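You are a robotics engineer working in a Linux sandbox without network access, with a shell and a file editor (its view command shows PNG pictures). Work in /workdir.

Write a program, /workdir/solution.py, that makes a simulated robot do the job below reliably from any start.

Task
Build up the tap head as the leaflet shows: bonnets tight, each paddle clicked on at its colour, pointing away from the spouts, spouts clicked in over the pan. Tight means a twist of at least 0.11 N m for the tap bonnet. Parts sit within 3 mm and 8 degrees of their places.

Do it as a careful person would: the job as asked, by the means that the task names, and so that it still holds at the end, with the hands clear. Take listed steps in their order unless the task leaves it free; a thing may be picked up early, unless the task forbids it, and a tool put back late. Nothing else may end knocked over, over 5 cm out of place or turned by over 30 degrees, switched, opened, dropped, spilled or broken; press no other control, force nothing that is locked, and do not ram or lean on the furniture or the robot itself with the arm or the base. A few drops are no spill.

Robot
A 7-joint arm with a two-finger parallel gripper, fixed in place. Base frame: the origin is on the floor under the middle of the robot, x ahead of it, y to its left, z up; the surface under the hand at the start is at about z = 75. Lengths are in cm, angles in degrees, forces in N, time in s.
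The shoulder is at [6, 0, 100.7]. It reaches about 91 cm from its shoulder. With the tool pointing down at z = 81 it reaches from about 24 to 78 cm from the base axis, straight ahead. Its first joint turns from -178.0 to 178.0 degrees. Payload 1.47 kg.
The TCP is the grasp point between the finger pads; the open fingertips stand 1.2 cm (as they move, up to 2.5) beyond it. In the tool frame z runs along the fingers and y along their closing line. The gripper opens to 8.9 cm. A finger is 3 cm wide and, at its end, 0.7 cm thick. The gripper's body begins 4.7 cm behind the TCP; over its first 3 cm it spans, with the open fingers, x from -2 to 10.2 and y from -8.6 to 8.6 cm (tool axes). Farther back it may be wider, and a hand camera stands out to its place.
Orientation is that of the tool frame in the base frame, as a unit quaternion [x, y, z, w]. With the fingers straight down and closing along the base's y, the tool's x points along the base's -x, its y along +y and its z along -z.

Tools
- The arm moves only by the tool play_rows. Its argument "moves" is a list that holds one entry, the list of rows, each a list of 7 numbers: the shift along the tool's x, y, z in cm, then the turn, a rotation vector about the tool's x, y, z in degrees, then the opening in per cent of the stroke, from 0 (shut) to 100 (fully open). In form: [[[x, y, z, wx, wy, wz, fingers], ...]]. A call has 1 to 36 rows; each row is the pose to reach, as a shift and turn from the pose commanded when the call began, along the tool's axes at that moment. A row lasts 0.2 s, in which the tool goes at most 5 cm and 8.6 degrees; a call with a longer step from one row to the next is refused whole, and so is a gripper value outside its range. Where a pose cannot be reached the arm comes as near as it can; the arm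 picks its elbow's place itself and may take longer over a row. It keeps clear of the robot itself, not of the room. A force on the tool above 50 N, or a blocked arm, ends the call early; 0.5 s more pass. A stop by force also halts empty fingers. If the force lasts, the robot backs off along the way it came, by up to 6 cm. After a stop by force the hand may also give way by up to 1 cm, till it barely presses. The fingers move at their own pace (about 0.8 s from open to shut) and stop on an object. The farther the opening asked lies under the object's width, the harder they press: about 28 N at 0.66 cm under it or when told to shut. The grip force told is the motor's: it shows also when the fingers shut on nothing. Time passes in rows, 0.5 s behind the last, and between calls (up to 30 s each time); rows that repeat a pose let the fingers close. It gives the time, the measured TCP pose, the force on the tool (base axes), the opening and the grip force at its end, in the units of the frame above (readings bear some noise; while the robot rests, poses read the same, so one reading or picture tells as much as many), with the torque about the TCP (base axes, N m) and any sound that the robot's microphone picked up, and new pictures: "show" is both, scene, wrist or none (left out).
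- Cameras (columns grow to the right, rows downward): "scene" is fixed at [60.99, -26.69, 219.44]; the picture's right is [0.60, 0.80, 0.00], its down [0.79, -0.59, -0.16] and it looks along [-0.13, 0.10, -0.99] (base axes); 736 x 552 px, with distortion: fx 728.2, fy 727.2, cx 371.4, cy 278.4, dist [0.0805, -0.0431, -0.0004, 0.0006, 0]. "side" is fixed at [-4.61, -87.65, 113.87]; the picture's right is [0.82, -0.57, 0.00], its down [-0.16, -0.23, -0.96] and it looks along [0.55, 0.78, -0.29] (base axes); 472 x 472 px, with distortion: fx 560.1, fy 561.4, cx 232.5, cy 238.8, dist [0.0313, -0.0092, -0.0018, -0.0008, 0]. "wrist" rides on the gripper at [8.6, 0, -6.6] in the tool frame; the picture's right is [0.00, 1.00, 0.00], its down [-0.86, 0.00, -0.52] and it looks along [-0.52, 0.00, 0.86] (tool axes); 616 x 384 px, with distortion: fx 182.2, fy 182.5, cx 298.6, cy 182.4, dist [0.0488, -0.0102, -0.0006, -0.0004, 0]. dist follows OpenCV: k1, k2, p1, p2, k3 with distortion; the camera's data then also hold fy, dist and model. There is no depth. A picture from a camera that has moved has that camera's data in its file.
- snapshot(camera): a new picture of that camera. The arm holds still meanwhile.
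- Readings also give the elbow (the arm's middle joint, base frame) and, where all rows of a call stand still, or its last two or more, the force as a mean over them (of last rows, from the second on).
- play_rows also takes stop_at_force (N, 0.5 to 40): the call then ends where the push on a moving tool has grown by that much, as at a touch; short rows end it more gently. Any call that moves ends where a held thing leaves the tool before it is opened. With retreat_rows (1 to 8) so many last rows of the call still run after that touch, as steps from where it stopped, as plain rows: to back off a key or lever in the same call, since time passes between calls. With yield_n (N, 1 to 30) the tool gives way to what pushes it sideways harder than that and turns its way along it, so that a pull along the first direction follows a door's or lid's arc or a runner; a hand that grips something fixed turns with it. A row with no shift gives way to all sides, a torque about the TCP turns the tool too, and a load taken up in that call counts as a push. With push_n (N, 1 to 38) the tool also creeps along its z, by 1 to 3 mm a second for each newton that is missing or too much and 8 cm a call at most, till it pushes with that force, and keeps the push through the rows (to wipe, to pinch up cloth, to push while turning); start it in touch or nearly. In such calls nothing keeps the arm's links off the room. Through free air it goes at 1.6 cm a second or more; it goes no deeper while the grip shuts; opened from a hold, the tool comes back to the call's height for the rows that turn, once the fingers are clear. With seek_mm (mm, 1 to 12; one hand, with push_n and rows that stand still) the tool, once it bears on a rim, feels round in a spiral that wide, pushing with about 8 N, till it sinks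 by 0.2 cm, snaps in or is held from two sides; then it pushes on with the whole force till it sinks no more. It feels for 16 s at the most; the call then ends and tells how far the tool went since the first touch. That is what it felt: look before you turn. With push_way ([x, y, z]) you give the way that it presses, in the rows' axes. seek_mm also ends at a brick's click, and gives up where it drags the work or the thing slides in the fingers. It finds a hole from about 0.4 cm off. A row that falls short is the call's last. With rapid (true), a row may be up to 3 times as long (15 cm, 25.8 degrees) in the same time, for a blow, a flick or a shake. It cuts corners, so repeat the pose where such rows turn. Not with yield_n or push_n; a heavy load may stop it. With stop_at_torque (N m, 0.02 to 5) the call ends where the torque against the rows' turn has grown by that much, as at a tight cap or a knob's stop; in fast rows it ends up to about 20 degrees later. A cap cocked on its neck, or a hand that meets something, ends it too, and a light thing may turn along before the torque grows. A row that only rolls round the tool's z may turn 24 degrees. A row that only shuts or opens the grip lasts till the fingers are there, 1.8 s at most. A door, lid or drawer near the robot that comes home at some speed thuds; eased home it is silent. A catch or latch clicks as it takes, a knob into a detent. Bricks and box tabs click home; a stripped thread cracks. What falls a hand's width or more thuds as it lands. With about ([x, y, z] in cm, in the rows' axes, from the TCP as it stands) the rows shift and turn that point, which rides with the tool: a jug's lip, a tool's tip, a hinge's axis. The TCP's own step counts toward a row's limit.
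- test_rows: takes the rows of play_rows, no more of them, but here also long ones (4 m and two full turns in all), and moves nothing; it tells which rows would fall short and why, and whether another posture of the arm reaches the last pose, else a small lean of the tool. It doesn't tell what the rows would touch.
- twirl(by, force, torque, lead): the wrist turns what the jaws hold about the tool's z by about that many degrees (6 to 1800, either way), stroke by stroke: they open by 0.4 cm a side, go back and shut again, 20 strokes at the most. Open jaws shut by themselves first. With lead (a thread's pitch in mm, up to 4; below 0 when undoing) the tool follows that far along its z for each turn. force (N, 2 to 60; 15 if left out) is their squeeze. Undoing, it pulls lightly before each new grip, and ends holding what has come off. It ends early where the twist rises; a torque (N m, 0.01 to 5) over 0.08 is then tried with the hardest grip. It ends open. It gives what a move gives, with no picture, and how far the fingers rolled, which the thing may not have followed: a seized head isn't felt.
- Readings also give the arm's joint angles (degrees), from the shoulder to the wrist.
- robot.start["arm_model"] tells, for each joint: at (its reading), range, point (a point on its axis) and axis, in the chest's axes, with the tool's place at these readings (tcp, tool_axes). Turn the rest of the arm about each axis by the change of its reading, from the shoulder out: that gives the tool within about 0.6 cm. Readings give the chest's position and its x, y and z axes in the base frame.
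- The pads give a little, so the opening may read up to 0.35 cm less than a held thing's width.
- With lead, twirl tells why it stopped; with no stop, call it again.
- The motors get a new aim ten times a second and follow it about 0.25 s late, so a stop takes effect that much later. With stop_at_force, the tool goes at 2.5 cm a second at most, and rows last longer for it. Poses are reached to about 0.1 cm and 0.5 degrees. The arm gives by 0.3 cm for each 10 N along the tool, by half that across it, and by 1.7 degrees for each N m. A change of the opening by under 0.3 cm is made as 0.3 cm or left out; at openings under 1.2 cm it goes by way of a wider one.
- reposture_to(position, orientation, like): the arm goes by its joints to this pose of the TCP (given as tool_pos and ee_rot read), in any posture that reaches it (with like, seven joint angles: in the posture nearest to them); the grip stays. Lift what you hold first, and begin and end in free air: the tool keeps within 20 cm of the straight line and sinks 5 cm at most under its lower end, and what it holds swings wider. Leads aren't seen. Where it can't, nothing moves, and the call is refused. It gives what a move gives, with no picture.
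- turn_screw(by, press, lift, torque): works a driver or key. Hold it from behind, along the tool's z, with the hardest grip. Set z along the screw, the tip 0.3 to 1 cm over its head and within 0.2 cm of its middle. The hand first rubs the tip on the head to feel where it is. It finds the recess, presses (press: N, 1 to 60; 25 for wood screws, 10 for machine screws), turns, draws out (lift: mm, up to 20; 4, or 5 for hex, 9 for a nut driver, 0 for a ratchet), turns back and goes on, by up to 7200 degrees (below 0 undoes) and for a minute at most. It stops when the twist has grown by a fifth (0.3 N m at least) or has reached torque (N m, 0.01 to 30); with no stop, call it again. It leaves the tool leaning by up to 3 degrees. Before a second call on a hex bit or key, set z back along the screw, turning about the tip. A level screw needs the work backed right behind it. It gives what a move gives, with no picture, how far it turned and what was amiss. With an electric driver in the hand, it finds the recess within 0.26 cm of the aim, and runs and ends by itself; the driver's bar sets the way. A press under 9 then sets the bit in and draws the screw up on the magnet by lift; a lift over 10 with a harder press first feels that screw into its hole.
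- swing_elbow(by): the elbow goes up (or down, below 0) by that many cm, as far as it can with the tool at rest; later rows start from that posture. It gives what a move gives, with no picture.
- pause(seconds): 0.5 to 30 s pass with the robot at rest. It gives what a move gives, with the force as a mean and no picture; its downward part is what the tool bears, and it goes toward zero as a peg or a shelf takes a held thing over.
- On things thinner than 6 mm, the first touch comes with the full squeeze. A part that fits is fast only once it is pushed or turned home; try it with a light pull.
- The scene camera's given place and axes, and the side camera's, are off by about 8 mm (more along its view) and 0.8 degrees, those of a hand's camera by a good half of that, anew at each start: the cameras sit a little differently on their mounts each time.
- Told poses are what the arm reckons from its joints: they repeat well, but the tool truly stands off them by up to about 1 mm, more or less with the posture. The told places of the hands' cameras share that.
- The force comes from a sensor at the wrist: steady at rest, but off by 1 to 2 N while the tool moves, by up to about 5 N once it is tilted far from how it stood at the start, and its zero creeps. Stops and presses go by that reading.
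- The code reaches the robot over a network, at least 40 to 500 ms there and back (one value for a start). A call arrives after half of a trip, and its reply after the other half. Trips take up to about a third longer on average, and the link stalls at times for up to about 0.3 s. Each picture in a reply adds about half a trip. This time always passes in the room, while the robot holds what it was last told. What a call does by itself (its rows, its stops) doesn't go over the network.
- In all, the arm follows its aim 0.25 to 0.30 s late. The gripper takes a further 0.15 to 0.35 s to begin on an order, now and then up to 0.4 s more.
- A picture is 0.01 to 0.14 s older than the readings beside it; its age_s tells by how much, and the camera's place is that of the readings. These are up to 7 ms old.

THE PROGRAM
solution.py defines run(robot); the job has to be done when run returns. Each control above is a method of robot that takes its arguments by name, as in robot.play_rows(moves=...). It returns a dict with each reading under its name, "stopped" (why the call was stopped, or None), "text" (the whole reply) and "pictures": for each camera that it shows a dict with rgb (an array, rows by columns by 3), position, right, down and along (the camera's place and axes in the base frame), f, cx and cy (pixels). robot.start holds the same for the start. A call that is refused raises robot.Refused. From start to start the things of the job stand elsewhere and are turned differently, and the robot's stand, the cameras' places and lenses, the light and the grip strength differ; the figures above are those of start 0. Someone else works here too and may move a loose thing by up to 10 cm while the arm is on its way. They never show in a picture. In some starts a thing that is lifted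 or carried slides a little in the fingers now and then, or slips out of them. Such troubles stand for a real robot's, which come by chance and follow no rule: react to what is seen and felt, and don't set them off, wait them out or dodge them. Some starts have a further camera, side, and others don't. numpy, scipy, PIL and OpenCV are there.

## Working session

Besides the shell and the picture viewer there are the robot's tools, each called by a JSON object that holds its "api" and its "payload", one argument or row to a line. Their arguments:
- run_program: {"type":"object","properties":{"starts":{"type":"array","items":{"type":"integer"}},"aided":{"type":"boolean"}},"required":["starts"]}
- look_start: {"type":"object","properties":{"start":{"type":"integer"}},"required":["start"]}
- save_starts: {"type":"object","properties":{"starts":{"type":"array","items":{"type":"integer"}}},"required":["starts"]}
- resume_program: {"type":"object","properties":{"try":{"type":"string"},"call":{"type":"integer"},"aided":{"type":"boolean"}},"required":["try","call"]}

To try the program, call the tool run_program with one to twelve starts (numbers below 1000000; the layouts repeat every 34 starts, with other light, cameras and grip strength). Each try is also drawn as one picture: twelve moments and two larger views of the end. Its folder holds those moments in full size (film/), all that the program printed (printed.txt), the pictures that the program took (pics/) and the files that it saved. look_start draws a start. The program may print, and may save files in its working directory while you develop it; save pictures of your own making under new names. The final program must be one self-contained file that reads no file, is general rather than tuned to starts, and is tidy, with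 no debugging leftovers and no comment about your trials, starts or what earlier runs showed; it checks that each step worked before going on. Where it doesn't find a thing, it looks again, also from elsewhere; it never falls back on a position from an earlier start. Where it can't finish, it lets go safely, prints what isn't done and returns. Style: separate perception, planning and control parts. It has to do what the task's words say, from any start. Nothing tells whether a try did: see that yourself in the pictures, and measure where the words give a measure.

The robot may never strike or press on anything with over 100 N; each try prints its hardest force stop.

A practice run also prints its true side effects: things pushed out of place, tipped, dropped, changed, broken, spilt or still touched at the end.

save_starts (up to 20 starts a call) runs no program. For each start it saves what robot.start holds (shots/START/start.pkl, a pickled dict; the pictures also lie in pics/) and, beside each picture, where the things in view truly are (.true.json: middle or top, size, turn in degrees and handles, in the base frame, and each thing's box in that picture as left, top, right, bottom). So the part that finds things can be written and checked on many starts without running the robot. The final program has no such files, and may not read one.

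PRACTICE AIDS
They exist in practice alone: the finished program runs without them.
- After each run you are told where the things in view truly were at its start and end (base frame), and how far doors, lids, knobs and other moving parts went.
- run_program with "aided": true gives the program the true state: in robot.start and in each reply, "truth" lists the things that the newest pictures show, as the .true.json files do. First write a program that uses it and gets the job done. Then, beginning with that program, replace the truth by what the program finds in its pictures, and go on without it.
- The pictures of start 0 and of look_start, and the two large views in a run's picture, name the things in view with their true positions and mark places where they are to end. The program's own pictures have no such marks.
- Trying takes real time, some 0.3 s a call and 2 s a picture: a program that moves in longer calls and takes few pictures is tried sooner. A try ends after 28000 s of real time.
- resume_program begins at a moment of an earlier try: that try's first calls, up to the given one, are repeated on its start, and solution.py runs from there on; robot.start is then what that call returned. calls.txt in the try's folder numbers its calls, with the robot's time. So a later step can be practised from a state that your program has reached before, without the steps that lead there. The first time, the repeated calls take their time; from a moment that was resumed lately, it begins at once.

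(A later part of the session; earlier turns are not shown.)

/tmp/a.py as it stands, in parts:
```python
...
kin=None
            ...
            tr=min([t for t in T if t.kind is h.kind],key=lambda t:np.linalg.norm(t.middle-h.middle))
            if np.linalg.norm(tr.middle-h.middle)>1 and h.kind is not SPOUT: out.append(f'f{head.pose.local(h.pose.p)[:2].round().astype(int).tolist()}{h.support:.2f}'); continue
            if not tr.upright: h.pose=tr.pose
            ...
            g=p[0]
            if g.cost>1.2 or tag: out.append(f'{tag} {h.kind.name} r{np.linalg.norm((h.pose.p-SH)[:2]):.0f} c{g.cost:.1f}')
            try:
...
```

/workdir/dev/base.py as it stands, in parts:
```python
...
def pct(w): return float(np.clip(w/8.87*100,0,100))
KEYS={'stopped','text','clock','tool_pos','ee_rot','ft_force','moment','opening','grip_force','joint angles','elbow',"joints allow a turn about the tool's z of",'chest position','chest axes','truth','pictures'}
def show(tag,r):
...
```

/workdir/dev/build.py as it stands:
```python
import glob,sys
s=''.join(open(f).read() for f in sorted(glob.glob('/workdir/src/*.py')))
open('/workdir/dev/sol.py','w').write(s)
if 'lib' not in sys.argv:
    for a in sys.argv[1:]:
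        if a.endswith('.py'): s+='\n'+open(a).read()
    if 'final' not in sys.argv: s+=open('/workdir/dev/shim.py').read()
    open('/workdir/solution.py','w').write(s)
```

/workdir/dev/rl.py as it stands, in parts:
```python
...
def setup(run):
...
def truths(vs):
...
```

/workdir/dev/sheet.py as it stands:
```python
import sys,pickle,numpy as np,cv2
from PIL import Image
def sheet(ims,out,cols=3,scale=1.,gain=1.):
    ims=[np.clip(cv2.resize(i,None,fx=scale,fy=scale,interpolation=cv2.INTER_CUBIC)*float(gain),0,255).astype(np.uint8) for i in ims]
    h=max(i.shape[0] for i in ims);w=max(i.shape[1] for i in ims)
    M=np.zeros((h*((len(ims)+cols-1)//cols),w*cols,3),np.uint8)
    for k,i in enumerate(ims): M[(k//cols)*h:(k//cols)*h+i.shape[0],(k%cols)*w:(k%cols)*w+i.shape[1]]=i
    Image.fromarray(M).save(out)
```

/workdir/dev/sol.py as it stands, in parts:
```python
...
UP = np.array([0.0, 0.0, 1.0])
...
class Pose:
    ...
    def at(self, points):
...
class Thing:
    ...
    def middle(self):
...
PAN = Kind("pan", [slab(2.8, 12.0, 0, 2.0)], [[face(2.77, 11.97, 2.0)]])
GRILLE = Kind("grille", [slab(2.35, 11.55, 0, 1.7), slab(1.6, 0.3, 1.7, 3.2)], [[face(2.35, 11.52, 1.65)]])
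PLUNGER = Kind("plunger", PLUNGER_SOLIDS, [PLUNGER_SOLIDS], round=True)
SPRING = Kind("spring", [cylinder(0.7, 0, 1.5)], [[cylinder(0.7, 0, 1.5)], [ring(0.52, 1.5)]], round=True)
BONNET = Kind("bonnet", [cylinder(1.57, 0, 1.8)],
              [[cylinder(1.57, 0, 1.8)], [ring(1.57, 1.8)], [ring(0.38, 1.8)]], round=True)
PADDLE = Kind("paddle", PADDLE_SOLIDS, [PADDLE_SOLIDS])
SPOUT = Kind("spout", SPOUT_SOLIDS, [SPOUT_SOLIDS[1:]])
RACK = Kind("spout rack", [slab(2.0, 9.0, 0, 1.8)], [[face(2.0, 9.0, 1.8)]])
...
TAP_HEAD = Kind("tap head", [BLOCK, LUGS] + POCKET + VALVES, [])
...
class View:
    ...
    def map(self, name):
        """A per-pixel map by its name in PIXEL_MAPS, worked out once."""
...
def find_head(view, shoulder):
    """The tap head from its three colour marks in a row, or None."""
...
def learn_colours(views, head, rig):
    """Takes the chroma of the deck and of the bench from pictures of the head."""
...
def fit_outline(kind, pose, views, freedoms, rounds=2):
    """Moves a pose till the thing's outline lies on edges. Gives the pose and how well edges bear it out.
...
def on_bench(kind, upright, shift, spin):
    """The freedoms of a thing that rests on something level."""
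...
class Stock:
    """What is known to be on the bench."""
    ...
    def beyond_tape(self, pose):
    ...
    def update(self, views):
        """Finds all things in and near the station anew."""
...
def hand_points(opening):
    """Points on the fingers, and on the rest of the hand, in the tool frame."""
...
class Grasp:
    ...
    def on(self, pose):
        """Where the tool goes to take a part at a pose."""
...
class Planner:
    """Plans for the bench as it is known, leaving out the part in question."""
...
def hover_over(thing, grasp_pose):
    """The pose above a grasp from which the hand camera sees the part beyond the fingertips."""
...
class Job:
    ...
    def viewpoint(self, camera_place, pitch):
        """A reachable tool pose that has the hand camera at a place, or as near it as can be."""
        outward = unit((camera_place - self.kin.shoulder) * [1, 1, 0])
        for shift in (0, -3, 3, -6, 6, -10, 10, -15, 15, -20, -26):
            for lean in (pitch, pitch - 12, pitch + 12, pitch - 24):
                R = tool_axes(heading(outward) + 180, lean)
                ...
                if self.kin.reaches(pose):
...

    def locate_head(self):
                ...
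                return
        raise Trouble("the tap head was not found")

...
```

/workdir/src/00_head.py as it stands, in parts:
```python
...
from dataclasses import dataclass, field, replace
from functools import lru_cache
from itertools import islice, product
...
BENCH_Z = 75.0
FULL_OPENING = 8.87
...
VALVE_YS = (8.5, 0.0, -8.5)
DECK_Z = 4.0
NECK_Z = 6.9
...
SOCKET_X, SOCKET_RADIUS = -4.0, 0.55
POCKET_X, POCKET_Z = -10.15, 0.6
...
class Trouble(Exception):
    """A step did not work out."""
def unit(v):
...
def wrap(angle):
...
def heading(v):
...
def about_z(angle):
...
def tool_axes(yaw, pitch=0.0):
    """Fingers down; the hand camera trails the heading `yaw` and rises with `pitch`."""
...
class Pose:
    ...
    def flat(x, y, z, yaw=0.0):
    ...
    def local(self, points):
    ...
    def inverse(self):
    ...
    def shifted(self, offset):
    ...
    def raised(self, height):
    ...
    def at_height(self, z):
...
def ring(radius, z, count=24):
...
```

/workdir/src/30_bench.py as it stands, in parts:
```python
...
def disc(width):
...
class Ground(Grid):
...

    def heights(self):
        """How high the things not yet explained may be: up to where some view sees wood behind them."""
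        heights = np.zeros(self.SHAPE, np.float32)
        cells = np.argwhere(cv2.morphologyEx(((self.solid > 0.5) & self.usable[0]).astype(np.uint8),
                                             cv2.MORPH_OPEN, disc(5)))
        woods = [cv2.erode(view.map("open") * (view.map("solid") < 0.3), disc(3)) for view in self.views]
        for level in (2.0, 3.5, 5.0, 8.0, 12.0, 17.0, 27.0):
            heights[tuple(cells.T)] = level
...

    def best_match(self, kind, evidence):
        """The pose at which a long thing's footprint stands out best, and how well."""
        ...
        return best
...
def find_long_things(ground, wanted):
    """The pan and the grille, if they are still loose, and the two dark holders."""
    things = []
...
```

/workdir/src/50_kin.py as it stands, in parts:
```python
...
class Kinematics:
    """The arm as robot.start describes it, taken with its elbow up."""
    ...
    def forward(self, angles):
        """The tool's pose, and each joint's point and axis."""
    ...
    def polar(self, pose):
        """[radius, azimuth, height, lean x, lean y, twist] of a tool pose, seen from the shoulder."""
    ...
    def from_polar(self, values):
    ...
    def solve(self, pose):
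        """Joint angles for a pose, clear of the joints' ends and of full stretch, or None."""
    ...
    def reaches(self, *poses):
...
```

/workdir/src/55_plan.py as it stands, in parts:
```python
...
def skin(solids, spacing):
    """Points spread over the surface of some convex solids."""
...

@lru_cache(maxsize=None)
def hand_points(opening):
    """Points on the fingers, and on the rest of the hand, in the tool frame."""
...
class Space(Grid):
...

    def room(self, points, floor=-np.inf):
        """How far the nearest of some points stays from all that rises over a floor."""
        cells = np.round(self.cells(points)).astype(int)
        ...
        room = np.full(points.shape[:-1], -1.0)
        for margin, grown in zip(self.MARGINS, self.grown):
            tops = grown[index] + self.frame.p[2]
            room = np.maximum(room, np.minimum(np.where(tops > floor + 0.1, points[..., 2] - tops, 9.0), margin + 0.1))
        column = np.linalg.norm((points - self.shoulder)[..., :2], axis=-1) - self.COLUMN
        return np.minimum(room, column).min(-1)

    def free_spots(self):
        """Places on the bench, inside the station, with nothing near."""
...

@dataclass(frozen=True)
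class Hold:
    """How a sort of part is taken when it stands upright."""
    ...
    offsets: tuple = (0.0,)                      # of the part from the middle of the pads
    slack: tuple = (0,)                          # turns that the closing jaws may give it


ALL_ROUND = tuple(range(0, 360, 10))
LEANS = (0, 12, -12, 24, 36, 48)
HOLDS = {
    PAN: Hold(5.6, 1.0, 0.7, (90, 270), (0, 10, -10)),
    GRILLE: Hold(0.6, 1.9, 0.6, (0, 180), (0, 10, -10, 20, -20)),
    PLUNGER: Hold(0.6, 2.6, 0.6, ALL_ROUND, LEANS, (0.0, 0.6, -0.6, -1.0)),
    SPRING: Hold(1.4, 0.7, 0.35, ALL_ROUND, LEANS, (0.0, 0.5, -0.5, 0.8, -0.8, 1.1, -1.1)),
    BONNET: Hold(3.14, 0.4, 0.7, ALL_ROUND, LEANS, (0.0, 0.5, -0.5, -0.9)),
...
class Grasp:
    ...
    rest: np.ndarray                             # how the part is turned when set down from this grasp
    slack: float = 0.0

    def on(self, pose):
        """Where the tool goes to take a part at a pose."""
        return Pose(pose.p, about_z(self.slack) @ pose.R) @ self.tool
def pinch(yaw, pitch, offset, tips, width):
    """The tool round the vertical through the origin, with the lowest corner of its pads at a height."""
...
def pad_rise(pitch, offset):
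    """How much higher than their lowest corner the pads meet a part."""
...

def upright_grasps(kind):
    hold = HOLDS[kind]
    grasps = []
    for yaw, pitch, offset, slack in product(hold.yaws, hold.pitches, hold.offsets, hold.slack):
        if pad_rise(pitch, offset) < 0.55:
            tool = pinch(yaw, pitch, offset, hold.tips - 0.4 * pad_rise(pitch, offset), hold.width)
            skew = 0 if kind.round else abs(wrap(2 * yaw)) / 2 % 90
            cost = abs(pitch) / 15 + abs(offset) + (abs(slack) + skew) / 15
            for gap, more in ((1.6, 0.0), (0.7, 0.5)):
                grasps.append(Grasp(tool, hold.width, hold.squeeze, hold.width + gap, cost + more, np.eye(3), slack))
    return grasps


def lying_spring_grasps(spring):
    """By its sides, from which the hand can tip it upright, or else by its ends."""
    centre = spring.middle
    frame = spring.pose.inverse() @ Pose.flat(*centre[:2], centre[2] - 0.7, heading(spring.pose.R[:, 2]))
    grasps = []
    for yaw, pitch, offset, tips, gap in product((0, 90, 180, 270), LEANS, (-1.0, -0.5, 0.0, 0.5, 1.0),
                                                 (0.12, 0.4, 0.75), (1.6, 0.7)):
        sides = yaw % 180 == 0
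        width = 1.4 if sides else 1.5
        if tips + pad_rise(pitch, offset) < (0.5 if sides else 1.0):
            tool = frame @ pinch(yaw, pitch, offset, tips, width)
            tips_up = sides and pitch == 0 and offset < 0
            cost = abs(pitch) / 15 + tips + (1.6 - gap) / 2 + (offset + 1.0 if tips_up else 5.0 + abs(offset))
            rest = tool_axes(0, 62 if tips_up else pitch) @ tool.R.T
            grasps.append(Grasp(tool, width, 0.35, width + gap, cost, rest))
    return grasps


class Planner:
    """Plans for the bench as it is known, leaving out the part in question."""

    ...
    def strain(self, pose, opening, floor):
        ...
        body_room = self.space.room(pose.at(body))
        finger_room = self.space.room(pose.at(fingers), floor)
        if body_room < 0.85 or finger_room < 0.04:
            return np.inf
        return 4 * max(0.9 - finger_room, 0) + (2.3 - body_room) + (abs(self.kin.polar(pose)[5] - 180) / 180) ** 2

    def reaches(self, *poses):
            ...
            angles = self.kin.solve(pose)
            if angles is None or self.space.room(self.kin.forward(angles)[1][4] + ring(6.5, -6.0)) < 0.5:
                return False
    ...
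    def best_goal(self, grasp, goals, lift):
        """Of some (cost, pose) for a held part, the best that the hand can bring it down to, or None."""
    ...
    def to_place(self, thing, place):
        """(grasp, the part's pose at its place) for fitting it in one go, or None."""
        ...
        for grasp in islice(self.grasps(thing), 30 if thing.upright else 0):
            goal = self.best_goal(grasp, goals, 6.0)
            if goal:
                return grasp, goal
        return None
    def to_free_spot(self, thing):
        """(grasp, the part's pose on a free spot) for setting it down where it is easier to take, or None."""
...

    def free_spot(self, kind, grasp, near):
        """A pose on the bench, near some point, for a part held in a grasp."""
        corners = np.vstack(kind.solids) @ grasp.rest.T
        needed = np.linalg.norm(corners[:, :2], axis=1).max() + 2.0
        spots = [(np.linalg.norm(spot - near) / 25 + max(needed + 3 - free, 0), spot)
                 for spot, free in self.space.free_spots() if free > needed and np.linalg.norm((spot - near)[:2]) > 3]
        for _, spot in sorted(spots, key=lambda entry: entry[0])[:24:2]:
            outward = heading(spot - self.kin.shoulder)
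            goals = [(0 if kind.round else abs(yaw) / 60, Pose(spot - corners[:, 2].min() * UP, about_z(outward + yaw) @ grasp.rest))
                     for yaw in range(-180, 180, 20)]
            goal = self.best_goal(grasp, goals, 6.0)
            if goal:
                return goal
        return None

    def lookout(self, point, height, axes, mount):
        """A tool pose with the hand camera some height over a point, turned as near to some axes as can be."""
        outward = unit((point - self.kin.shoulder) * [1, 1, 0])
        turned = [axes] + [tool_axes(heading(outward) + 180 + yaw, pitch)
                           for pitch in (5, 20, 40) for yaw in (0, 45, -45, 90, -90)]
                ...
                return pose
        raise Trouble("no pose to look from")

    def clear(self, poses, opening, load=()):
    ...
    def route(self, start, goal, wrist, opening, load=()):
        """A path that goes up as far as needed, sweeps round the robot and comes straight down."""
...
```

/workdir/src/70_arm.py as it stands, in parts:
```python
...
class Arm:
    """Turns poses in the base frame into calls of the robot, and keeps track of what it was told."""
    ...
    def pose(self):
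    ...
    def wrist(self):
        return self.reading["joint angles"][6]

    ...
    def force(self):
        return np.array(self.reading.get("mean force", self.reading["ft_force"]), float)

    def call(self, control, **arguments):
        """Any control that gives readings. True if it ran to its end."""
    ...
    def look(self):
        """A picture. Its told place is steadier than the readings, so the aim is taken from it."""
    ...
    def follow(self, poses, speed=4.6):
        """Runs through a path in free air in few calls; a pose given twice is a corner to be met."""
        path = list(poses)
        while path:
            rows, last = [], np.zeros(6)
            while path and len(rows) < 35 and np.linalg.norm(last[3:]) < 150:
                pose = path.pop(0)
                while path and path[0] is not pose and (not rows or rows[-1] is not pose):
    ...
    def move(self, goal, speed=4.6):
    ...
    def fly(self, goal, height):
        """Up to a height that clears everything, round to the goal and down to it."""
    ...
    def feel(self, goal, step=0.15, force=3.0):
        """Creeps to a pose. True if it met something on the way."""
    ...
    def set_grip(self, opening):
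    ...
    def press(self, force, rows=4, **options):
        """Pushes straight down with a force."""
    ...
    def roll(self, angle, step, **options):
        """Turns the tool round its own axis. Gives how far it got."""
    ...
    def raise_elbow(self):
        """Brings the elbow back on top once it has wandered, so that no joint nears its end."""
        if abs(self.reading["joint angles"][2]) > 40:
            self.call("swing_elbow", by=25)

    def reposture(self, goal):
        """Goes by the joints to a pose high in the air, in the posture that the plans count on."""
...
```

View /workdir/v/h2.png

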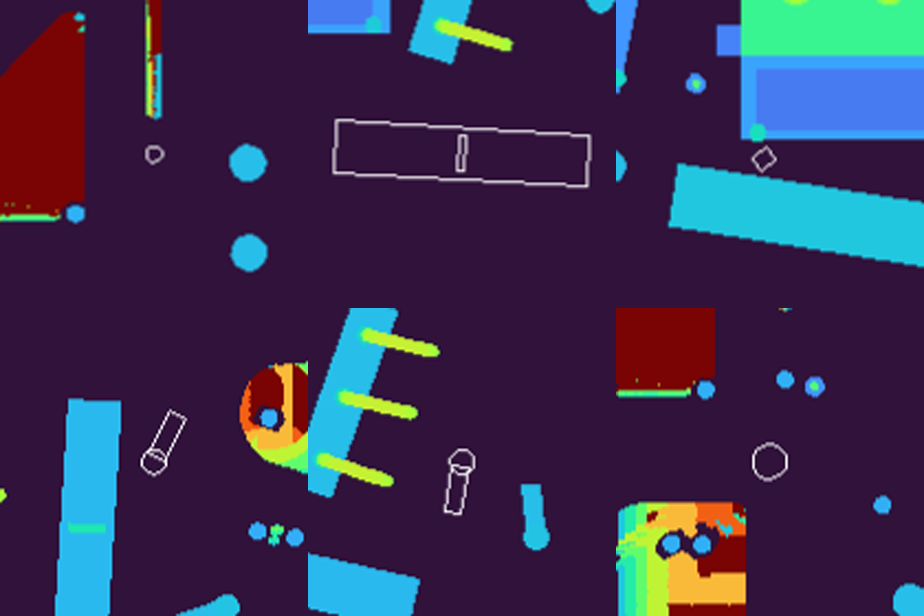

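```bash
cd /workdir; python - <<'E'
p='src/30_bench.py'; s=open(p).read()
i=s.index("    def heights(self)"); j=s.index("    def best_match")
s=s[:i]+'''    def heights(self):
        """How high the things not yet explained may be: low in front, and as steep as a leaflet at the back."""
        footprints = cv2.morphologyEx(((self.solid > 0.5) & self.usable[0]).astype(np.uint8), cv2.MORPH_OPEN, disc(9))
        back = np.arange(self.SHAPE[0]) * self.STEP - self.HALF[0] - 7.0
        return (footprints * np.clip(1.75 * back, 5.0, 27.0)[:, None]).astype(np.float32)

'''+s[j:]
open(p,'w').write(s)

p='src/55_plan.py'; s=open(p).read()
s=s.replace('''    def room(self, points, floor=-np.inf):
        """How far the nearest of some points stays from all that rises over a floor."""''','''    def room(self, points, floor=-np.inf, coarse=True):
        """How far the nearest of some points stays from all that rises over a floor."""''')
s=s.replace('''        for margin, grown in zip(self.MARGINS, self.grown):
''','''        for margin, grown in list(zip(self.MARGINS, self.grown))[3 * coarse:]:
''')
s=s.replace('''self.space.room(pose.at(fingers), floor)
        if body_room < 0.85 or finger_room < 0.04:
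            return np.inf
        return 4 * max(0.9 - finger_room, 0) + (2.3 - body_room) + (abs(self.kin.polar(pose)[5] - 180) / 180) ** 2''','''self.space.room(pose.at(fingers), floor, coarse=False)
        if body_room < 0.3 or finger_room < 0.04:
            return np.inf
        return 4 * max(0.9 - finger_room, 0) + 0.6 * (2.3 - body_room) ** 2 + (self.kin.polar(pose)[5] / 180 - 1) ** 2''')
s=s.replace('''    slack: tuple = (0,)                          # turns that the closing jaws may give it
''','''    slack: tuple = (0,)                          # turns that the closing jaws may give it
    at: float = 0.0                              # where along its x it is taken
''')
i=s.index("HOLDS = {"); j=s.index("@dataclass(frozen=True)\nclass Grasp")
s=s[:i]+'''HOLDS = {                                        # the first is for fitting it, a second only for setting it elsewhere
    PAN: [Hold(5.6, 1.0, 0.7, (90, 270), (0, 10, -10))],
    GRILLE: [Hold(0.6, 1.9, 0.6, (0, 180), (0, 10, -10, 20, -20)),
             Hold(4.7, 0.5, 0.7, (90, 270), (0, 10, -10))],
    PLUNGER: [Hold(0.6, 2.6, 0.6, ALL_ROUND, LEANS, (0.0, 0.6, -0.6, -1.0))],
    SPRING: [Hold(1.4, 0.7, 0.35, ALL_ROUND, LEANS, (0.0, 0.5, -0.5, 0.8, -0.8, 1.1, -1.1))],
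    BONNET: [Hold(3.14, 0.4, 0.7, ALL_ROUND, LEANS, (0.0, 0.5, -0.5, -0.9))],
    PADDLE: [Hold(2.16, 0.3, 0.7, (180, 173, 187, 0, 7, -7), LEANS + (-24,), (0.0, 0.5, -0.5, -0.9)),
             Hold(1.6, 0.2, 0.7, (0, 180), LEANS + (-24,), (0.0, -0.5, -1.0), at=3.2)],
    SPOUT: [Hold(1.0, 4.9, 1.0, (180,), (0,), slack=(0, 8, -8, 16, -16))],
}


'''+s[j:]
s=s.replace('''    slack: float = 0.0

''','''    slack: float = 0.0
    fits: bool = False                           # good enough to fit the part with

''')
i=s.index("def upright_grasps"); j=s.index("class Planner")
s=s[:i]+'''def upright_grasps(kind):
    grasps = []
    for rank, hold in enumerate(HOLDS[kind]):
        for yaw, pitch, offset, slack in product(hold.yaws, hold.pitches, hold.offsets, hold.slack):
            rise = pad_rise(pitch, offset)
            if rise < 0.55:
                tool = pinch(yaw, pitch, offset, max(hold.tips - 0.4 * rise, 0.15), hold.width).shifted([hold.at, 0, 0])
                skew = 0 if kind.round else abs(wrap(4 * yaw)) / 4
                cost = 4 * rank + abs(pitch) / 15 + abs(offset) + (abs(slack) + skew) / 15
                grasps += [Grasp(tool, hold.width, hold.squeeze, hold.width + gap, cost + (1.6 - gap) / 2,
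                                 np.eye(3), slack, fits=rank == 0) for gap in (1.6, 0.7)]
    return grasps


def lying_spring_grasps(spring):
    """By its sides, from which the hand can tip it upright, or else any way, to bring it into the open."""
    centre = spring.middle
    frame = spring.pose.inverse() @ Pose.flat(*centre[:2], centre[2] - 0.7, heading(spring.pose.R[:, 2]))
    grasps = []
    for yaw, pitch, offset, tips, gap in product(range(0, 360, 15), LEANS, (-1.0, -0.5, 0.0, 0.5, 1.0),
                                                 (0.12, 0.4, 0.75), (1.6, 0.7)):
        width = 1.4 * abs(np.cos(np.radians(yaw))) + 1.5 * abs(np.sin(np.radians(yaw)))
        if tips + pad_rise(pitch, offset) < (1.0 if yaw % 180 == 90 else 0.5):
            tool = frame @ pinch(yaw, pitch, offset, tips, width)
            tips_up = yaw % 180 == 0 and pitch == 0 and offset < 0
            cost = abs(pitch) / 15 + tips + (1.6 - gap) / 2 + 2 * (yaw % 90 > 0)
            cost += offset + 1.0 if tips_up else 4.0 + abs(offset)
            rest = tool_axes(0, 62 if tips_up else pitch) @ tool.R.T
            grasps.append(Grasp(tool, width, width - 1.05, width + gap, cost, rest))
    return grasps


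'''+s[j:]
s=s.replace('''            goal = self.best_goal(grasp, goals, 6.0)
            if goal:
                return grasp, goal''','''            goal = grasp.fits and self.best_goal(grasp, goals, 6.0)
            if goal:
                return grasp, goal''')
i=s.index("    def free_spot(self"); j=s.index("    def lookout")
s=s[:i]+'''    def free_spot(self, kind, grasp, near):
        """A pose on the bench, not far from some point, for a part held in a grasp."""
        points = skin(kind.solids, 1.0) @ grasp.rest.T
        points -= points[:, 2].min() * UP
        foot = -(np.vstack(kind.solids) @ grasp.rest.T)[:, 2].min() * UP
        spots = [(np.linalg.norm(spot - near) / 25 + max(8 - free, 0), spot)
                 for spot, free in self.space.free_spots() if free > 3 and np.linalg.norm((spot - near)[:2]) > 3]
        for _, spot in sorted(spots, key=lambda entry: entry[0])[:60:3]:
            goals = []
            for yaw in range(-180, 180, 20):
                spin = about_z(heading(spot - self.kin.shoulder) + yaw)
                if self.space.room(spot + points @ spin.T, spot[2]) > 1.4:
                    goals.append((0 if kind.round else abs(yaw) / 60, Pose(spot + foot, spin @ grasp.rest)))
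            goal = self.best_goal(grasp, goals, 6.0)
            if goal:
                return goal
        return None

'''+s[j:]
s=s.replace("def upright_grasps(kind):","@lru_cache(maxsize=None)\ndef upright_grasps(kind):")
open(p,'w').write(s)
E
python dev/build.py lib; sed -i "s/out.append(f'f{head.pose.local(h.pose.p)\[:2\].round().astype(int).tolist()}{h.support:.2f}'); continue/continue/; s/if g.cost>1.2 or tag/if g.cost>3 or tag/" /tmp/a.py; dev/py /tmp/a.py
```

```text
start1 3.9+2.8s 
start10 3.6+4.3s MISS spring | spring: no free way for the arm
start36 3.5+3.2s  spring r80 c3.2
start39 3.7+3.5s STAGE paddle r79 c2.1
start45 3.4+2.6s NONE grille | STAGE spring r44 c10.8
start48 3.4+2.9s 
start50 3.8+2.7s 
start55 3.5+4.1s  plunger r79 c4.2 | STAGE spring r40 c4.8 | STAGE spring r42 c4.8
start58 3.7+2.6s NONE yellow paddle | STAGE spring r42 c5.6
start59 3.7+2.4s  bonnet r83 c3.3
start62 3.7+4.5s grille: no free way for the arm | STAGE spring r56 c5.8
start66 3.4+3.8s  spring r84 c3.2
start34 3.4+2.9s 
```

```bash
cd /workdir; cat >> dev/rl.py <<'E'
def stock_of(run):
    log,vs,rig,head=setup(run); sv=[v for v in vs if 'survey' in v.where or 'calibrate' in v.where][:18]
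    st=Stock(head,[Thing(TAP_HEAD,head.pose)]); st.update(sv); return st,Kinematics(log[0][2]),[t for t in map(true_thing,truths(sv)) if t],rig
E
cat > /tmp/b.py <<'E'
from rl import *
for run,name in (('015_start45','grille'),('015_start58','yellow paddle'),('015_start62','grille')):
    st,kin,T,rig=stock_of(run)
    for h in st.loose:
        if h.name==name and st.beyond_tape(h.pose)<3:
            P=Planner(kin,st,h); print(run,name,kin.polar(h.pose)[:2].round(),h.pose.yaw)
            for g in upright_grasps(h.kind)[::2]:
                p=g.on(h.pose); f,b=hand_points(round(g.opening,1)); br=P.space.room(p.at(b))
                if br>0 or h.kind is GRILLE: print(' ',kin.polar(p)[3:].round(),'%.1f %.1f'%(br,P.space.room(p.at(f),75,False)),kin.solve(p) is not None,P.reaches(p),P.reaches(hover_over(h,p)),end=';')
            print()
E
dev/py /tmp/b.py | cut -c1-1500
```

```text
015_start45 grille [ 25. -10.] 177.01402824944435
  [  0.  -0. 187.] 0.7 2.3 True False False;  [  1. -10. 187.] 2.3 2.3 False False False;  [ -1.  10. 186.] -1.0 2.3 True True True;  [  2. -20. 187.] -1.8 2.3 False False False;  [ -2.  20. 186.] -1.0 2.3 True True True;  [ 0. -0.  7.] 2.3 2.3 False False False;  [-1. 10.  6.] 2.3 2.3 False False False;  [  1. -10.   7.] 0.8 2.3 False False False;  [-2. 20.  6.] 2.3 2.3 False False False;  [  2. -20.   7.] -1.8 2.3 False False False;  [  0.  -0. 277.] 2.3 2.3 True False False;  [ 10.   1. 277.] 1.5 2.3 True False False;  [-10.  -1. 276.] 2.3 2.3 True False False;  [ 0. -0. 97.] 2.3 2.3 True False False;  [-10.  -1.  96.] 2.3 2.3 True False False;  [10.  1. 97.] 1.5 2.3 True False False;
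015_start58 yellow paddle [52. 14.] -144.910645869234
  [-6. 11. 29.] 0.1 2.3 True True True;  [  9. -22. 203.] 0.2 2.3 False False False;  [  9. -22. 203.] 0.2 2.3 False False False;  [ 14. -33. 203.] 1.1 2.3 False False False;  [ 19. -44. 203.] 1.8 2.3 False False False;
015_start62 grille [31.  1.] 165.14780030705734
  [  0.  -0. 165.] 2.3 2.3 True True True;  [ -3. -10. 164.] 2.3 2.3 False False True;  [  3.  10. 165.] 2.3 2.3 True True True;  [ -5. -19. 164.] 2.3 2.3 False False False;  [  5.  19. 165.] 2.3 2.3 True True True;  [  0.  -0. 345.] 2.3 2.3 True True True;  [  3.  10. 345.] 2.3 2.3 False False False;  [ -3. -10. 344.] 2.3 2.3 False False True;  [  5.  19. 345.] 2.3 2.3 False False False;  [ -5. -19. 344.] 2.3 2.3 False False False;  [  0.  -0. 255.] 2.3 2.3 True True True;  [ 10.  -3. 255.] 2.3 2.3 True True True;  [-10.   3. 254.] 2.3 2.3 True True True;  [ 0. -0. 75.] 2.3 2.3 True True True;  [-10.   3.  74.] 2.3 2.3 True True True;  [10. -3. 75.] 2.3 2.3 True True True;
```

```bash
cd /workdir; ls runs/*/pics/*side*.png | head -30 | tr '\n' ' '; ls runs/011_start0/film | head -30 | tr '\n' ' '
```

```text
runs/003_start0/pics/000_side.png runs/004_start0/pics/000_side.png runs/005_start0/pics/000_side.png runs/006_start0/pics/000_side.png runs/014_start1/pics/000_side.png runs/014_start10/pics/000_side.png runs/014_start16/pics/000_side.png runs/014_start5/pics/000_side.png runs/015_start34/pics/000_side.png runs/015_start36/pics/000_side.png runs/015_start39/pics/000_side.png runs/015_start45/pics/000_side.png runs/015_start48/pics/000_side.png runs/015_start50/pics/000_side.png runs/015_start53/pics/000_side.png runs/015_start55/pics/000_side.png runs/015_start58/pics/000_side.png runs/015_start59/pics/000_side.png runs/015_start62/pics/000_side.png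 runs/015_start66/pics/000_side.png 00_310s.png 01_327s.png 02_345s.png 03_345s.png 04_365s.png 05_384s.png 06_403s.png 07_421s.png 08_441s.png 09_441s.png 10_448s.png 11_449s.png 
```

```bash
cd /workdir; python - <<'E'
p='src/55_plan.py'; s=open(p).read()
s=s.replace('''        column = np.linalg.norm((points - self.shoulder)[..., :2], axis=-1) - self.COLUMN
        return np.minimum(room, column).min(-1)
''','''        column = np.linalg.norm((points - self.shoulder)[..., :2], axis=-1) - self.COLUMN
        return np.minimum(room, np.where(points[..., 2] < self.shoulder[2] - 8, column, 9.0)).min(-1)
''')
s=s.replace("self.space.room(self.kin.forward(angles)[1][4] + ring(6.5, -6.0)) < 0.5","self.space.room(self.kin.forward(angles)[1][4] + ring(6.0, -6.0)) < 0.5")
open(p,'w').write(s)
p='src/30_bench.py'; s=open(p).read()
s=s.rstrip()+'''

    def refit(self, thing, views, shift):
        """Fits a loose part's pose to close views. Gives how well the last of them bears it out."""
        if thing.kind is SPOUT:
            rack = min((t for t in self.loose if t.kind is RACK), key=lambda t: np.linalg.norm(t.pose.p - thing.pose.p))
            hole = rack.pose.inverse() @ thing.pose
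            rack.pose, _ = fit_outline(RACK, rack.pose, views, on_bench(RACK, True, shift, 3.0))
            thing.pose, _ = fit_outline(SPOUT, rack.pose @ hole, views, [(np.zeros(3), 8 * UP)])
        else:
            spin = 3.0 if thing.kind in (PAN, GRILLE) else 10.0
            thing.pose, _ = fit_outline(thing.kind, thing.pose, views, on_bench(thing.kind, thing.upright, shift, spin))
        thing.support = fit_outline(thing.kind, thing.pose, views[-1:], on_bench(thing.kind, True, 0.08, 0.3), 1)[1]
        return thing.support


'''
open(p,'w').write(s)
E
cat > src/80_job.py <<'E'
# =============================================================================
# Control: looking round
# =============================================================================

class Scout:
    """Moves the hand camera about to find the tap head and all that lies round it."""

    def __init__(self, arm):
        self.arm, self.kin, self.rig = arm, arm.kinematics, arm.rig
        self.head = None
        self.close_views = []

    def viewpoint(self, camera_place, pitch):
        """A reachable tool pose that has the hand camera at a place, or as near it as can be."""
        outward = unit((camera_place - self.kin.shoulder) * [1, 1, 0])
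        for shift in (0, -3, 3, -6, 6, -10, 10, -15, 15, -20, -26):
            for lean in (pitch, pitch - 12, pitch + 12, pitch - 24):
                R = tool_axes(heading(outward) + 180, lean)
                pose = Pose(camera_place + shift * outward - R @ self.rig.mount.p, R)
                if self.kin.reaches(pose):
                    return pose
        raise Trouble("no pose to look from")

    def locate_head(self):
        self.head = find_head(self.arm.look(), self.kin.shoulder)
        facing = heading((self.head.pose if self.head else self.arm.pose).p - self.kin.shoulder)
        self.arm.reposture(self.kin.from_polar([42.0, facing, BENCH_Z + 34, 0.0, 0.0, 180.0]))
        for azimuth in (facing, 0, 40, -40, 80, -80, 20, -20, 60, -60):
            if self.head and self.calibrate():
                return self.head
            place = self.kin.shoulder + about_z(azimuth)[:, 0] * 50
            self.arm.fly(self.viewpoint(np.r_[place[:2], BENCH_Z + 36], 25), BENCH_Z + 26)
            self.head = find_head(self.arm.look(), self.kin.shoulder)
        raise Trouble("the tap head was not found")

    def calibrate(self):
        """Looks at the head from all round, which fixes its place and the camera's mount."""
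        views = []
        for yaw, pitch, distance in ((180, 20, 24), (60, 0, 21), (100, 25, 19), (140, -15, 22), (180, 0, 19),
                                     (220, -15, 22), (260, 25, 19), (300, 0, 21)):
            R = tool_axes(self.head.pose.yaw + yaw, pitch)
            camera = self.head.pose.at([-4.0, -1.4, DECK_Z]) - distance * (R @ self.rig.mount.R[:, 2])
            pose = Pose(camera - R @ self.rig.mount.p, R)
            if not self.kin.reaches(pose):
                continue
            self.arm.fly(pose, BENCH_Z + (14 if views else 26))
            views.append(self.arm.look())
            if len(views) == 1:
                self.head = find_head(views[0], self.kin.shoulder)
                if not self.head:
                    return False
        if len(views) < 5 or calibrate(views, self.head, self.rig) > 0.6:
            return False
        learn_colours(views, self.head, self.rig)
        self.close_views = views
        return True

    def survey(self):
        """Pictures of the whole station; the first time, those of the calibration come with them."""
        views, self.close_views = self.close_views, []
        side = 1 if self.head.pose.local(self.arm.aim.p)[1] > 0 else -1
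        for x, pitch, ys in ((3, 25, (42, 21, 0, -21, -42)), (-16, 10, (-42, -21, 0, 21, 42))):
            for y in ys:
                self.arm.fly(self.viewpoint(self.head.pose.at([x, side * y, 27]), pitch), BENCH_Z + 17)
                views.append(self.arm.look())
        return views


# =============================================================================
# Control: taking and setting down
# =============================================================================

class Missing(Trouble):
    """A part is not where it was thought to be."""


class Handler:
    """Takes parts from the bench and brings them to where they go."""
    LEAST_SUPPORT = {PAN: 0.2, GRILLE: 0.2, PLUNGER: 0.2, SPRING: 0.2, BONNET: 0.2, PADDLE: 0.2, SPOUT: 0.1}

    def __init__(self, arm, stock):
        self.arm, self.kin, self.stock = arm, arm.kinematics, stock
        self.part = self.grasp = None

    def planner(self, without=None):
        return Planner(self.kin, self.stock, without)

    def travel(self, goal, opening=None):
        load = [skin(replace(self.part, pose=self.grasp.tool.inverse()).solids, 1.5)] if self.part else []
        path = self.planner().route(self.arm.aim, goal, self.arm.wrist, max(opening or 0, self.arm.opening), load)
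        self.arm.grip = opening or self.arm.grip
        self.arm.follow(path)

    def confirm(self, thing, views, shift):
        before = thing.pose
        support = self.stock.refit(thing, views, shift)
        print("  seen", thing.name, round(support, 2), (thing.pose.p - before.p).round(2)[:2], thing.pose.p.round(2))
        if support < self.LEAST_SUPPORT[thing.kind]:
            self.stock.loose.remove(thing)
            raise Missing(f"the {thing.name} is not where it was")

    def inspect(self, thing):
        """A close look at a part from above."""
        grasp = next(self.planner(thing).grasps(thing), None)
        axes = grasp.on(thing.pose).R if grasp else tool_axes(heading(thing.pose.p - self.kin.shoulder) + 180, 10)
        length = np.ptp(np.vstack(thing.solids), axis=0).max()
        point = np.r_[thing.middle[:2], thing.top]
        self.travel(self.planner().lookout(point, 12 + length / 5, axes, self.arm.rig.mount), FULL_OPENING)
        view = self.arm.look()
        self.confirm(thing, [view], 0.8)
        return view

    def take(self, thing, grasp, first_view):
        self.travel(hover_over(thing, grasp.on(thing.pose)), grasp.opening)
        self.confirm(thing, [first_view, self.arm.look()], 0.3)
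        pose = grasp.on(thing.pose)
        self.arm.move(hover_over(thing, pose).raised(-2.8))
        if self.arm.feel(pose, 0.3, 4.0) and self.arm.pose.p[2] > pose.p[2] + 0.25:
            raise Trouble(f"the fingers met something beside the {thing.name}")
        self.arm.set_grip(grasp.width - grasp.squeeze)
        self.stock.loose.remove(thing)
        self.part, self.grasp = thing, grasp
        print("  took", thing.name, self.arm.opening, self.arm.reading["grip_force"], self.kin.polar(pose).round(), self.arm.reading["joint angles"][2])
        if not self.holding() or self.arm.opening > grasp.width + 0.3:
            raise Trouble(f"the {thing.name} was not gripped well")
        self.arm.look()
        self.arm.move(pose.shifted(2.5 * (thing.pose.R[:, 2] if thing.upright else UP)), 1.0)
        self.arm.move(self.arm.aim.raised(3.0))
        self.arm.look()

    def holding(self):
        return self.part is not None and self.arm.opening > self.arm.grip + 0.15

    def carry(self, pose, height):
        """Brings the held part to some height over a pose. Gives the tool's pose for when it is there."""
        seat = pose @ self.grasp.tool
        self.travel(seat.raised(height))
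        self.arm.look()
        if not self.holding():
            raise Trouble(f"the {self.part.name} slipped from the fingers")
        return seat

    def let_go(self, gap=0.8):
        """Opens the jaws a little and rises till the hand is clear."""
        self.arm.set_grip(self.arm.opening + gap)
        self.part = self.grasp = None
        self.rise()

    def rise(self):
        planner = self.planner()
        poses = [self.arm.aim.raised(height) for height in range(0, 17)]
        self.arm.move(next((pose for pose in poses if planner.clear([pose], FULL_OPENING)), poses[-1]), 2.0)

    def set_down(self, pose):
        """Puts the held part on the bench. Gives it as it should then lie."""
        seat = self.carry(pose, 3.0)
        self.arm.move(seat.raised(1.0))
        self.arm.feel(seat.raised(-0.5), 0.1, 2.5)
        thing = replace(self.part, pose=pose)
        if thing.kind.round and pose.R[2, 2] > 0.75:
            thing.pose = Pose.flat(*thing.middle[:2], BENCH_Z)
        self.stock.loose.append(thing)
        self.let_go()
        return thing

    def move_aside(self, thing, view):
        plan = self.planner(thing).to_free_spot(thing)
        if not plan:
            raise Trouble(f"the {thing.name} cannot be got at")
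        self.take(thing, plan[0], view)
        return self.set_down(plan[1])

    def bring(self, thing, place, height):
        """Holds a part at some height over its place; one that lies awkwardly is first set down elsewhere."""
        for _ in range(4):
            view = self.inspect(thing)
            plan = self.planner(thing).to_place(thing, place)
            if plan:
                self.take(thing, plan[0], view)
                return self.carry(plan[1], height)
            thing = self.move_aside(thing, view)
        raise Trouble(f"no grasp fits the {thing.name}")


# =============================================================================
# Control: the job
# =============================================================================

class Job:
    def __init__(self, robot):
        self.arm = Arm(robot)
        self.scout = Scout(self.arm)
        self.head = self.stock = self.hands = None

    def begin(self):
        self.head = self.scout.locate_head()
        self.stock = Stock(self.head, [Thing(TAP_HEAD, self.head.pose)])
        self.hands = Handler(self.arm, self.stock)
        self.stock.update(self.scout.survey())

    def choose(self, kind, colour=""):
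        """The likeliest loose part of a kind; those beyond the tape belong to others."""
        things = [thing for thing in self.stock.loose
                  if thing.kind is kind and thing.colour == colour and self.stock.beyond_tape(thing.pose) < 3]
        if not things:
            raise Trouble(f"no {colour} {kind.name} is in sight")
        return max(things, key=lambda thing: thing.support)

    def short_of(self, seat):
        return self.arm.pose.p[2] - seat.p[2]

    def insert(self, seat, within=0.3):
        """Lowers the held part to its seat, and feels round for the way in where it meets a rim."""
        for _ in range(3):
            touched = self.arm.feel(self.arm.aim.at_height(seat.p[2] - within))
            print("  down", touched, round(self.short_of(seat), 2))
            if self.short_of(seat) < within:
                return
            self.arm.press(5, seek_mm=4)
            print("  seek", (self.arm.pose.p - seat.p).round(2), str(self.arm.reading["stopped"])[:60])
            if self.short_of(seat) < within:
                return
        raise Trouble(f"the {self.hands.part.name} does not go in")

    def leave(self, place, gap=0.8):
        self.stock.fixed.append(replace(self.hands.part, pose=place))
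        self.hands.let_go(gap)
        self.arm.look()

    def clear_pocket(self):
        for thing in list(self.stock.loose):
            x, y, _ = self.head.pose.local(thing.pose.p)
            if thing.kind is SPRING and abs(x - POCKET_X) < 4.2 and abs(y) < 13.4 and thing.support > 0.36:
                self.hands.move_aside(thing, self.hands.inspect(thing))

    def fit_pan(self):
        place = self.head.spot(POCKET_X, 0, POCKET_Z)
        self.insert(self.hands.bring(self.choose(PAN), place, 4.5))
        self.leave(place, 0.35)

    def fit_grille(self):
        place = self.head.spot(POCKET_X, 0, 1.0)
        self.insert(self.hands.bring(self.choose(GRILLE), place, 3.5))
        self.leave(place)

    def fit_plunger(self, y):
        place = self.head.spot(0, y, 4.6)
        self.insert(self.hands.bring(self.choose(PLUNGER), place, 4.0))
        self.leave(place)

    def fit_spring(self, y):
        seat = self.hands.bring(self.choose(SPRING), self.head.spot(0, y, NECK_Z - 0.45), 4.0)
        self.insert(seat, 0.2)
        self.leave(self.head.spot(0, y, 5.8))

    def fit_bonnet(self, y):
        place = self.head.spot(0, y, 6.6)
        self.insert(self.hands.bring(self.choose(BONNET), place, 3.8))
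        self.leave(place)
        outward = heading(place.p - self.arm.kinematics.shoulder)
        grip = Pose.flat(*place.p) @ pinch(outward + 270, 0, 0, 0.4, 3.14)
        self.hands.travel(grip.raised(4.0), 4.4)
        self.arm.look()
        self.arm.feel(grip, 0.4, 4.0)
        self.arm.set_grip(2.4)
        self.arm.press(5)
        rolled = self.arm.roll(200, 12, push_n=5, stop_at_torque=0.12)
        print("  rolled", round(rolled), self.arm.reading["stopped"], (self.arm.pose.p - grip.p).round(2), self.arm.reading["ft_force"])
        self.arm.call("twirl", by=1200, force=20, torque=0.2, lead=2)
        print("  twirled", self.arm.reading["fingers rolled"], self.arm.reading["stopped"], (self.arm.pose.p - grip.p).round(2))
        self.arm.grip = self.arm.opening
        self.stock.fixed[-1].pose = self.head.spot(0, y, 6.0)
        self.hands.rise()
        self.arm.look()

    def fit_paddle(self, y, colour):
        place = self.head.spot(0, y, 7.8)
        self.insert(self.hands.bring(self.choose(PADDLE, colour), place, 2.6))
        self.leave(place)
        top = place @ pinch(180, 0, 0, 1.9, 0.0)
        self.hands.travel(top.raised(2.0))
        self.arm.set_grip(0.0)
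        self.arm.look()
        self.arm.feel(top.raised(-0.4))
        print("  top", round(self.short_of(top), 2))
        self.arm.sounds.clear()
        self.arm.press(32, rows=12, yield_n=2)
        print("  pressed", self.arm.sounds, (self.arm.pose.p - top.p).round(2), self.arm.reading["ft_force"], self.arm.reading["stopped"])
        self.hands.rise()
        self.arm.look()

    def fit_spout(self, y):
        place = self.head.spot(SOCKET_X, y, 2.7)
        seat = self.hands.bring(self.choose(SPOUT), place, 2.6)
        self.arm.sounds.clear()
        self.insert(seat, 0.4)
        self.arm.press(19, rows=10, yield_n=2)
        print("  pressed", self.arm.sounds, (self.arm.pose.p - seat.p).round(2), self.arm.reading["ft_force"], self.arm.reading["stopped"])
        self.leave(place, 1.0)

    def steps(self):
        """The leaflet's steps in their order, as (what, how)."""
        valves = list(zip(VALVE_YS, self.head.colours))
        steps = [("clearing the pocket", self.clear_pocket), ("the pan", self.fit_pan), ("the grille", self.fit_grille)]
        for name, fit in (("plunger", self.fit_plunger), ("spring", self.fit_spring), ("bonnet", self.fit_bonnet)):
            steps += [(f"the {colour} valve's {name}", partial(fit, y)) for y, colour in valves]
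        steps += [(f"the {colour} paddle", partial(self.fit_paddle, y, colour)) for y, colour in valves]
        return steps + [(f"the {colour} valve's spout", partial(self.fit_spout, y)) for y, colour in valves]

    def recover(self):
        hands = self.hands
        if hands.holding():
            hands.rise()
            hands.set_down(hands.planner().free_spot(hands.part.kind, hands.grasp, self.arm.aim.p))
        else:
            hands.let_go()
        self.arm.grip = FULL_OPENING
        self.stock.update(self.scout.survey())

    def do_all(self):
        self.begin()
        troubles = 0
        for what, step in self.steps():
            print(what)
            while True:
                try:
                    step()
                    break
                except Trouble as trouble:
                    print("TROUBLE", trouble)
                    troubles += 1
                    if troubles > 3:
                        return
                    self.recover()
        print("done")


def run(robot):
    Job(robot).do_all()
E
sed -i 's/from functools import lru_cache/from functools import lru_cache, partial/' src/00_head.py
python - <<'E'
p='/workdir/src/70_arm.py'; s=open(p).read()
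s=s.replace('''        path = list(poses)
        while path:
''','''        path = list(poses)
        while path:
            if len(path) > 6:
                self.raise_elbow()
''')
s=s.replace('''            self.call("swing_elbow", by=25)
''','''            aim = self.aim
            self.call("swing_elbow", by=25)
            self.aim = aim
''')
open(p,'w').write(s)
E
python dev/build.py; dev/py /tmp/a.py | grep -v "s $"
```

```text
start10 3.4+4.7s MISS spring | spring: no free way for the arm
start36 3.8+3.3s  spring r80 c3.2
start39 3.8+3.6s STAGE paddle r79 c2.1
start45 3.7+3.0s STAGE spring r44 c10.8
start55 3.4+4.1s  plunger r79 c4.2 | STAGE spring r40 c4.8 | STAGE spring r42 c4.8
start58 3.4+2.6s NONE yellow paddle | STAGE spring r42 c5.6
start59 3.3+2.2s  bonnet r83 c3.3
start62 3.3+3.6s STAGE spring r56 c5.8
start66 3.3+3.6s  spring r84 c3.2
```

{"api": "run_program", "payload": {
  "starts": [0,1],
  "aided": true
}}

```text
start 0: the program ran to its end; ended at 1048 s after 405 calls; force stops 0; side effects: none; picture: runs/016_start0/film.png
truly, at the start (base frame, cm): drip pan middle [30.6, 12.1, 76.0], turned -85.0 degrees; drip grille middle [35.7, -28.3, 76.6], turned -120.0 degrees; tap plunger middle [65.9, 25.1, 77.3], turned -10.0 degrees; tap spring middle [62.6, 3.1, 75.7], turned -145.0 degrees; tap plunger middle [61.6, 32.5, 77.3], turned -111.0 degrees; tap spring middle [44.2, 26.0, 75.7], turned 5.0 degrees; tap plunger middle [72.4, 19.0, 77.3], turned -155.0 degrees; tap spring middle [44.4, -13.7, 76.3], turned 55.0 degrees; tap bonnet middle [49.1, 25.0, 75.9], turned -164.0 degrees; red tap paddle middle [43.8, -48.5, 76.0], turned 95.0 degrees; spout middle [48.9, -27.9, 79.3], turned 7.0 degrees; tap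 bonnet middle [55.0, 29.3, 75.9], turned 49.0 degrees; yellow tap paddle middle [48.4, -37.1, 76.0], turned -102.0 degrees; spout middle [54.8, -27.2, 79.3], turned 7.0 degrees; tap bonnet middle [64.9, 20.2, 75.9], turned -166.0 degrees; blue tap paddle middle [61.5, -37.0, 76.0], turned -120.0 degrees
truly, at the end (base frame, cm): drip pan middle [45.2, -3.9, 76.6], turned 90.0 degrees; drip grille middle [45.2, -4.1, 77.6], turned -89.0 degrees; tap plunger middle [55.5, -3.9, 81.9], turned -41.0 degrees; tap plunger middle [55.5, -12.5, 81.9], turned -145.0 degrees; tap spring middle [55.4, -3.9, 81.5], turned 4.0 degrees; tap plunger middle [55.4, 4.6, 81.9], turned 88.0 degrees; tap spring middle [55.5, -12.5, 81.5], turned 37.0 degrees; tap bonnet middle [55.5, 4.5, 81.9], turned 172.0 degrees; red tap paddle middle [57.3, 4.5, 83.8], turned -90.0 degrees; spout middle [48.9, -27.9, 79.3], turned 7.0 degrees; tap bonnet middle [55.5, -12.5, 81.9], turned 18.0 degrees; yellow tap paddle middle [57.4, -3.9, 83.8], turned -89.0 degrees; spout middle [54.8, -27.2, 79.3], turned 7.0 degrees; tap bonnet middle [55.5, -4.0, 81.9], turned 167.0 degrees; blue tap paddle middle [57.4, -12.5, 83.8], turned -90.0 degrees; spout middle [60.8, -26.5, 79.3], turned 7.0 degrees
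real 411 cpu 25 | [405] TROUBLE the arm fell short of a pose

start 1: the program ran to its end; ended at 1020 s after 411 calls; force stops 0; side effects: none; picture: runs/016_start1/film.png
truly, at the start (base frame, cm): drip pan middle [28.2, 27.1, 76.0], turned -101.0 degrees; drip grille middle [28.5, 0.9, 76.6], turned 89.0 degrees; tap plunger middle [48.2, 41.3, 77.3], turned -121.0 degrees; tap spring middle [59.9, 8.9, 75.7], turned 3.0 degrees; tap plunger middle [55.6, 19.5, 77.3], turned -8.0 degrees; tap spring middle [33.9, 3.8, 75.7], turned 89.0 degrees; tap plunger middle [57.1, 47.7, 77.3], turned -93.0 degrees; tap spring middle [42.4, 41.7, 75.7], turned 154.0 degrees; tap bonnet middle [25.2, 45.7, 75.9], turned 42.0 degrees; red tap paddle middle [35.8, -13.5, 76.0], turned -73.0 degrees; spout middle [48.5, -12.7, 79.3], turned 22.0 degrees; tap bonnet middle [46.1, 53.2, 75.9], turned -16.0 degrees; yellow tap paddle middle [37.2, -23.5, 76.0], turned -62.0 degrees; spout middle [54.0, -10.4, 79.3], turned 22.0 degrees; tap bonnet middle [58.1, 25.9, 75.9], turned -141.0 degrees; blue tap paddle middle [45.8, -23.7, 76.0], turned 134.0 degrees
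truly, at the end (base frame, cm): drip pan middle [40.2, 11.2, 76.6], turned -90.0 degrees; drip grille middle [40.1, 11.3, 77.6], turned 91.0 degrees; tap plunger middle [50.5, 19.5, 81.9], turned -148.0 degrees; tap spring middle [50.5, 19.6, 81.5], turned -63.0 degrees; tap plunger middle [50.5, 2.5, 81.9], turned 0.0 degrees; tap spring middle [50.4, 11.0, 81.5], turned 89.0 degrees; tap plunger middle [50.5, 11.0, 81.9], turned -107.0 degrees; tap spring middle [50.5, 2.6, 81.5], turned 106.0 degrees; tap bonnet middle [50.5, 2.5, 81.9], turned -15.0 degrees; red tap paddle middle [52.3, 19.6, 83.8], turned -87.0 degrees; spout middle [43.6, 11.0, 81.6], turned -90.0 degrees; tap bonnet middle [50.5, 19.5, 81.9], turned -77.0 degrees; yellow tap paddle middle [52.3, 11.1, 83.8], turned -89.0 degrees; spout middle [43.7, 2.6, 81.6], turned -92.0 degrees; tap bonnet middle [50.5, 11.0, 81.9], turned -150.0 degrees; blue tap paddle middle [52.3, 2.6, 83.8], turned -88.0 degrees
real 408 cpu 22 | [411] done
```

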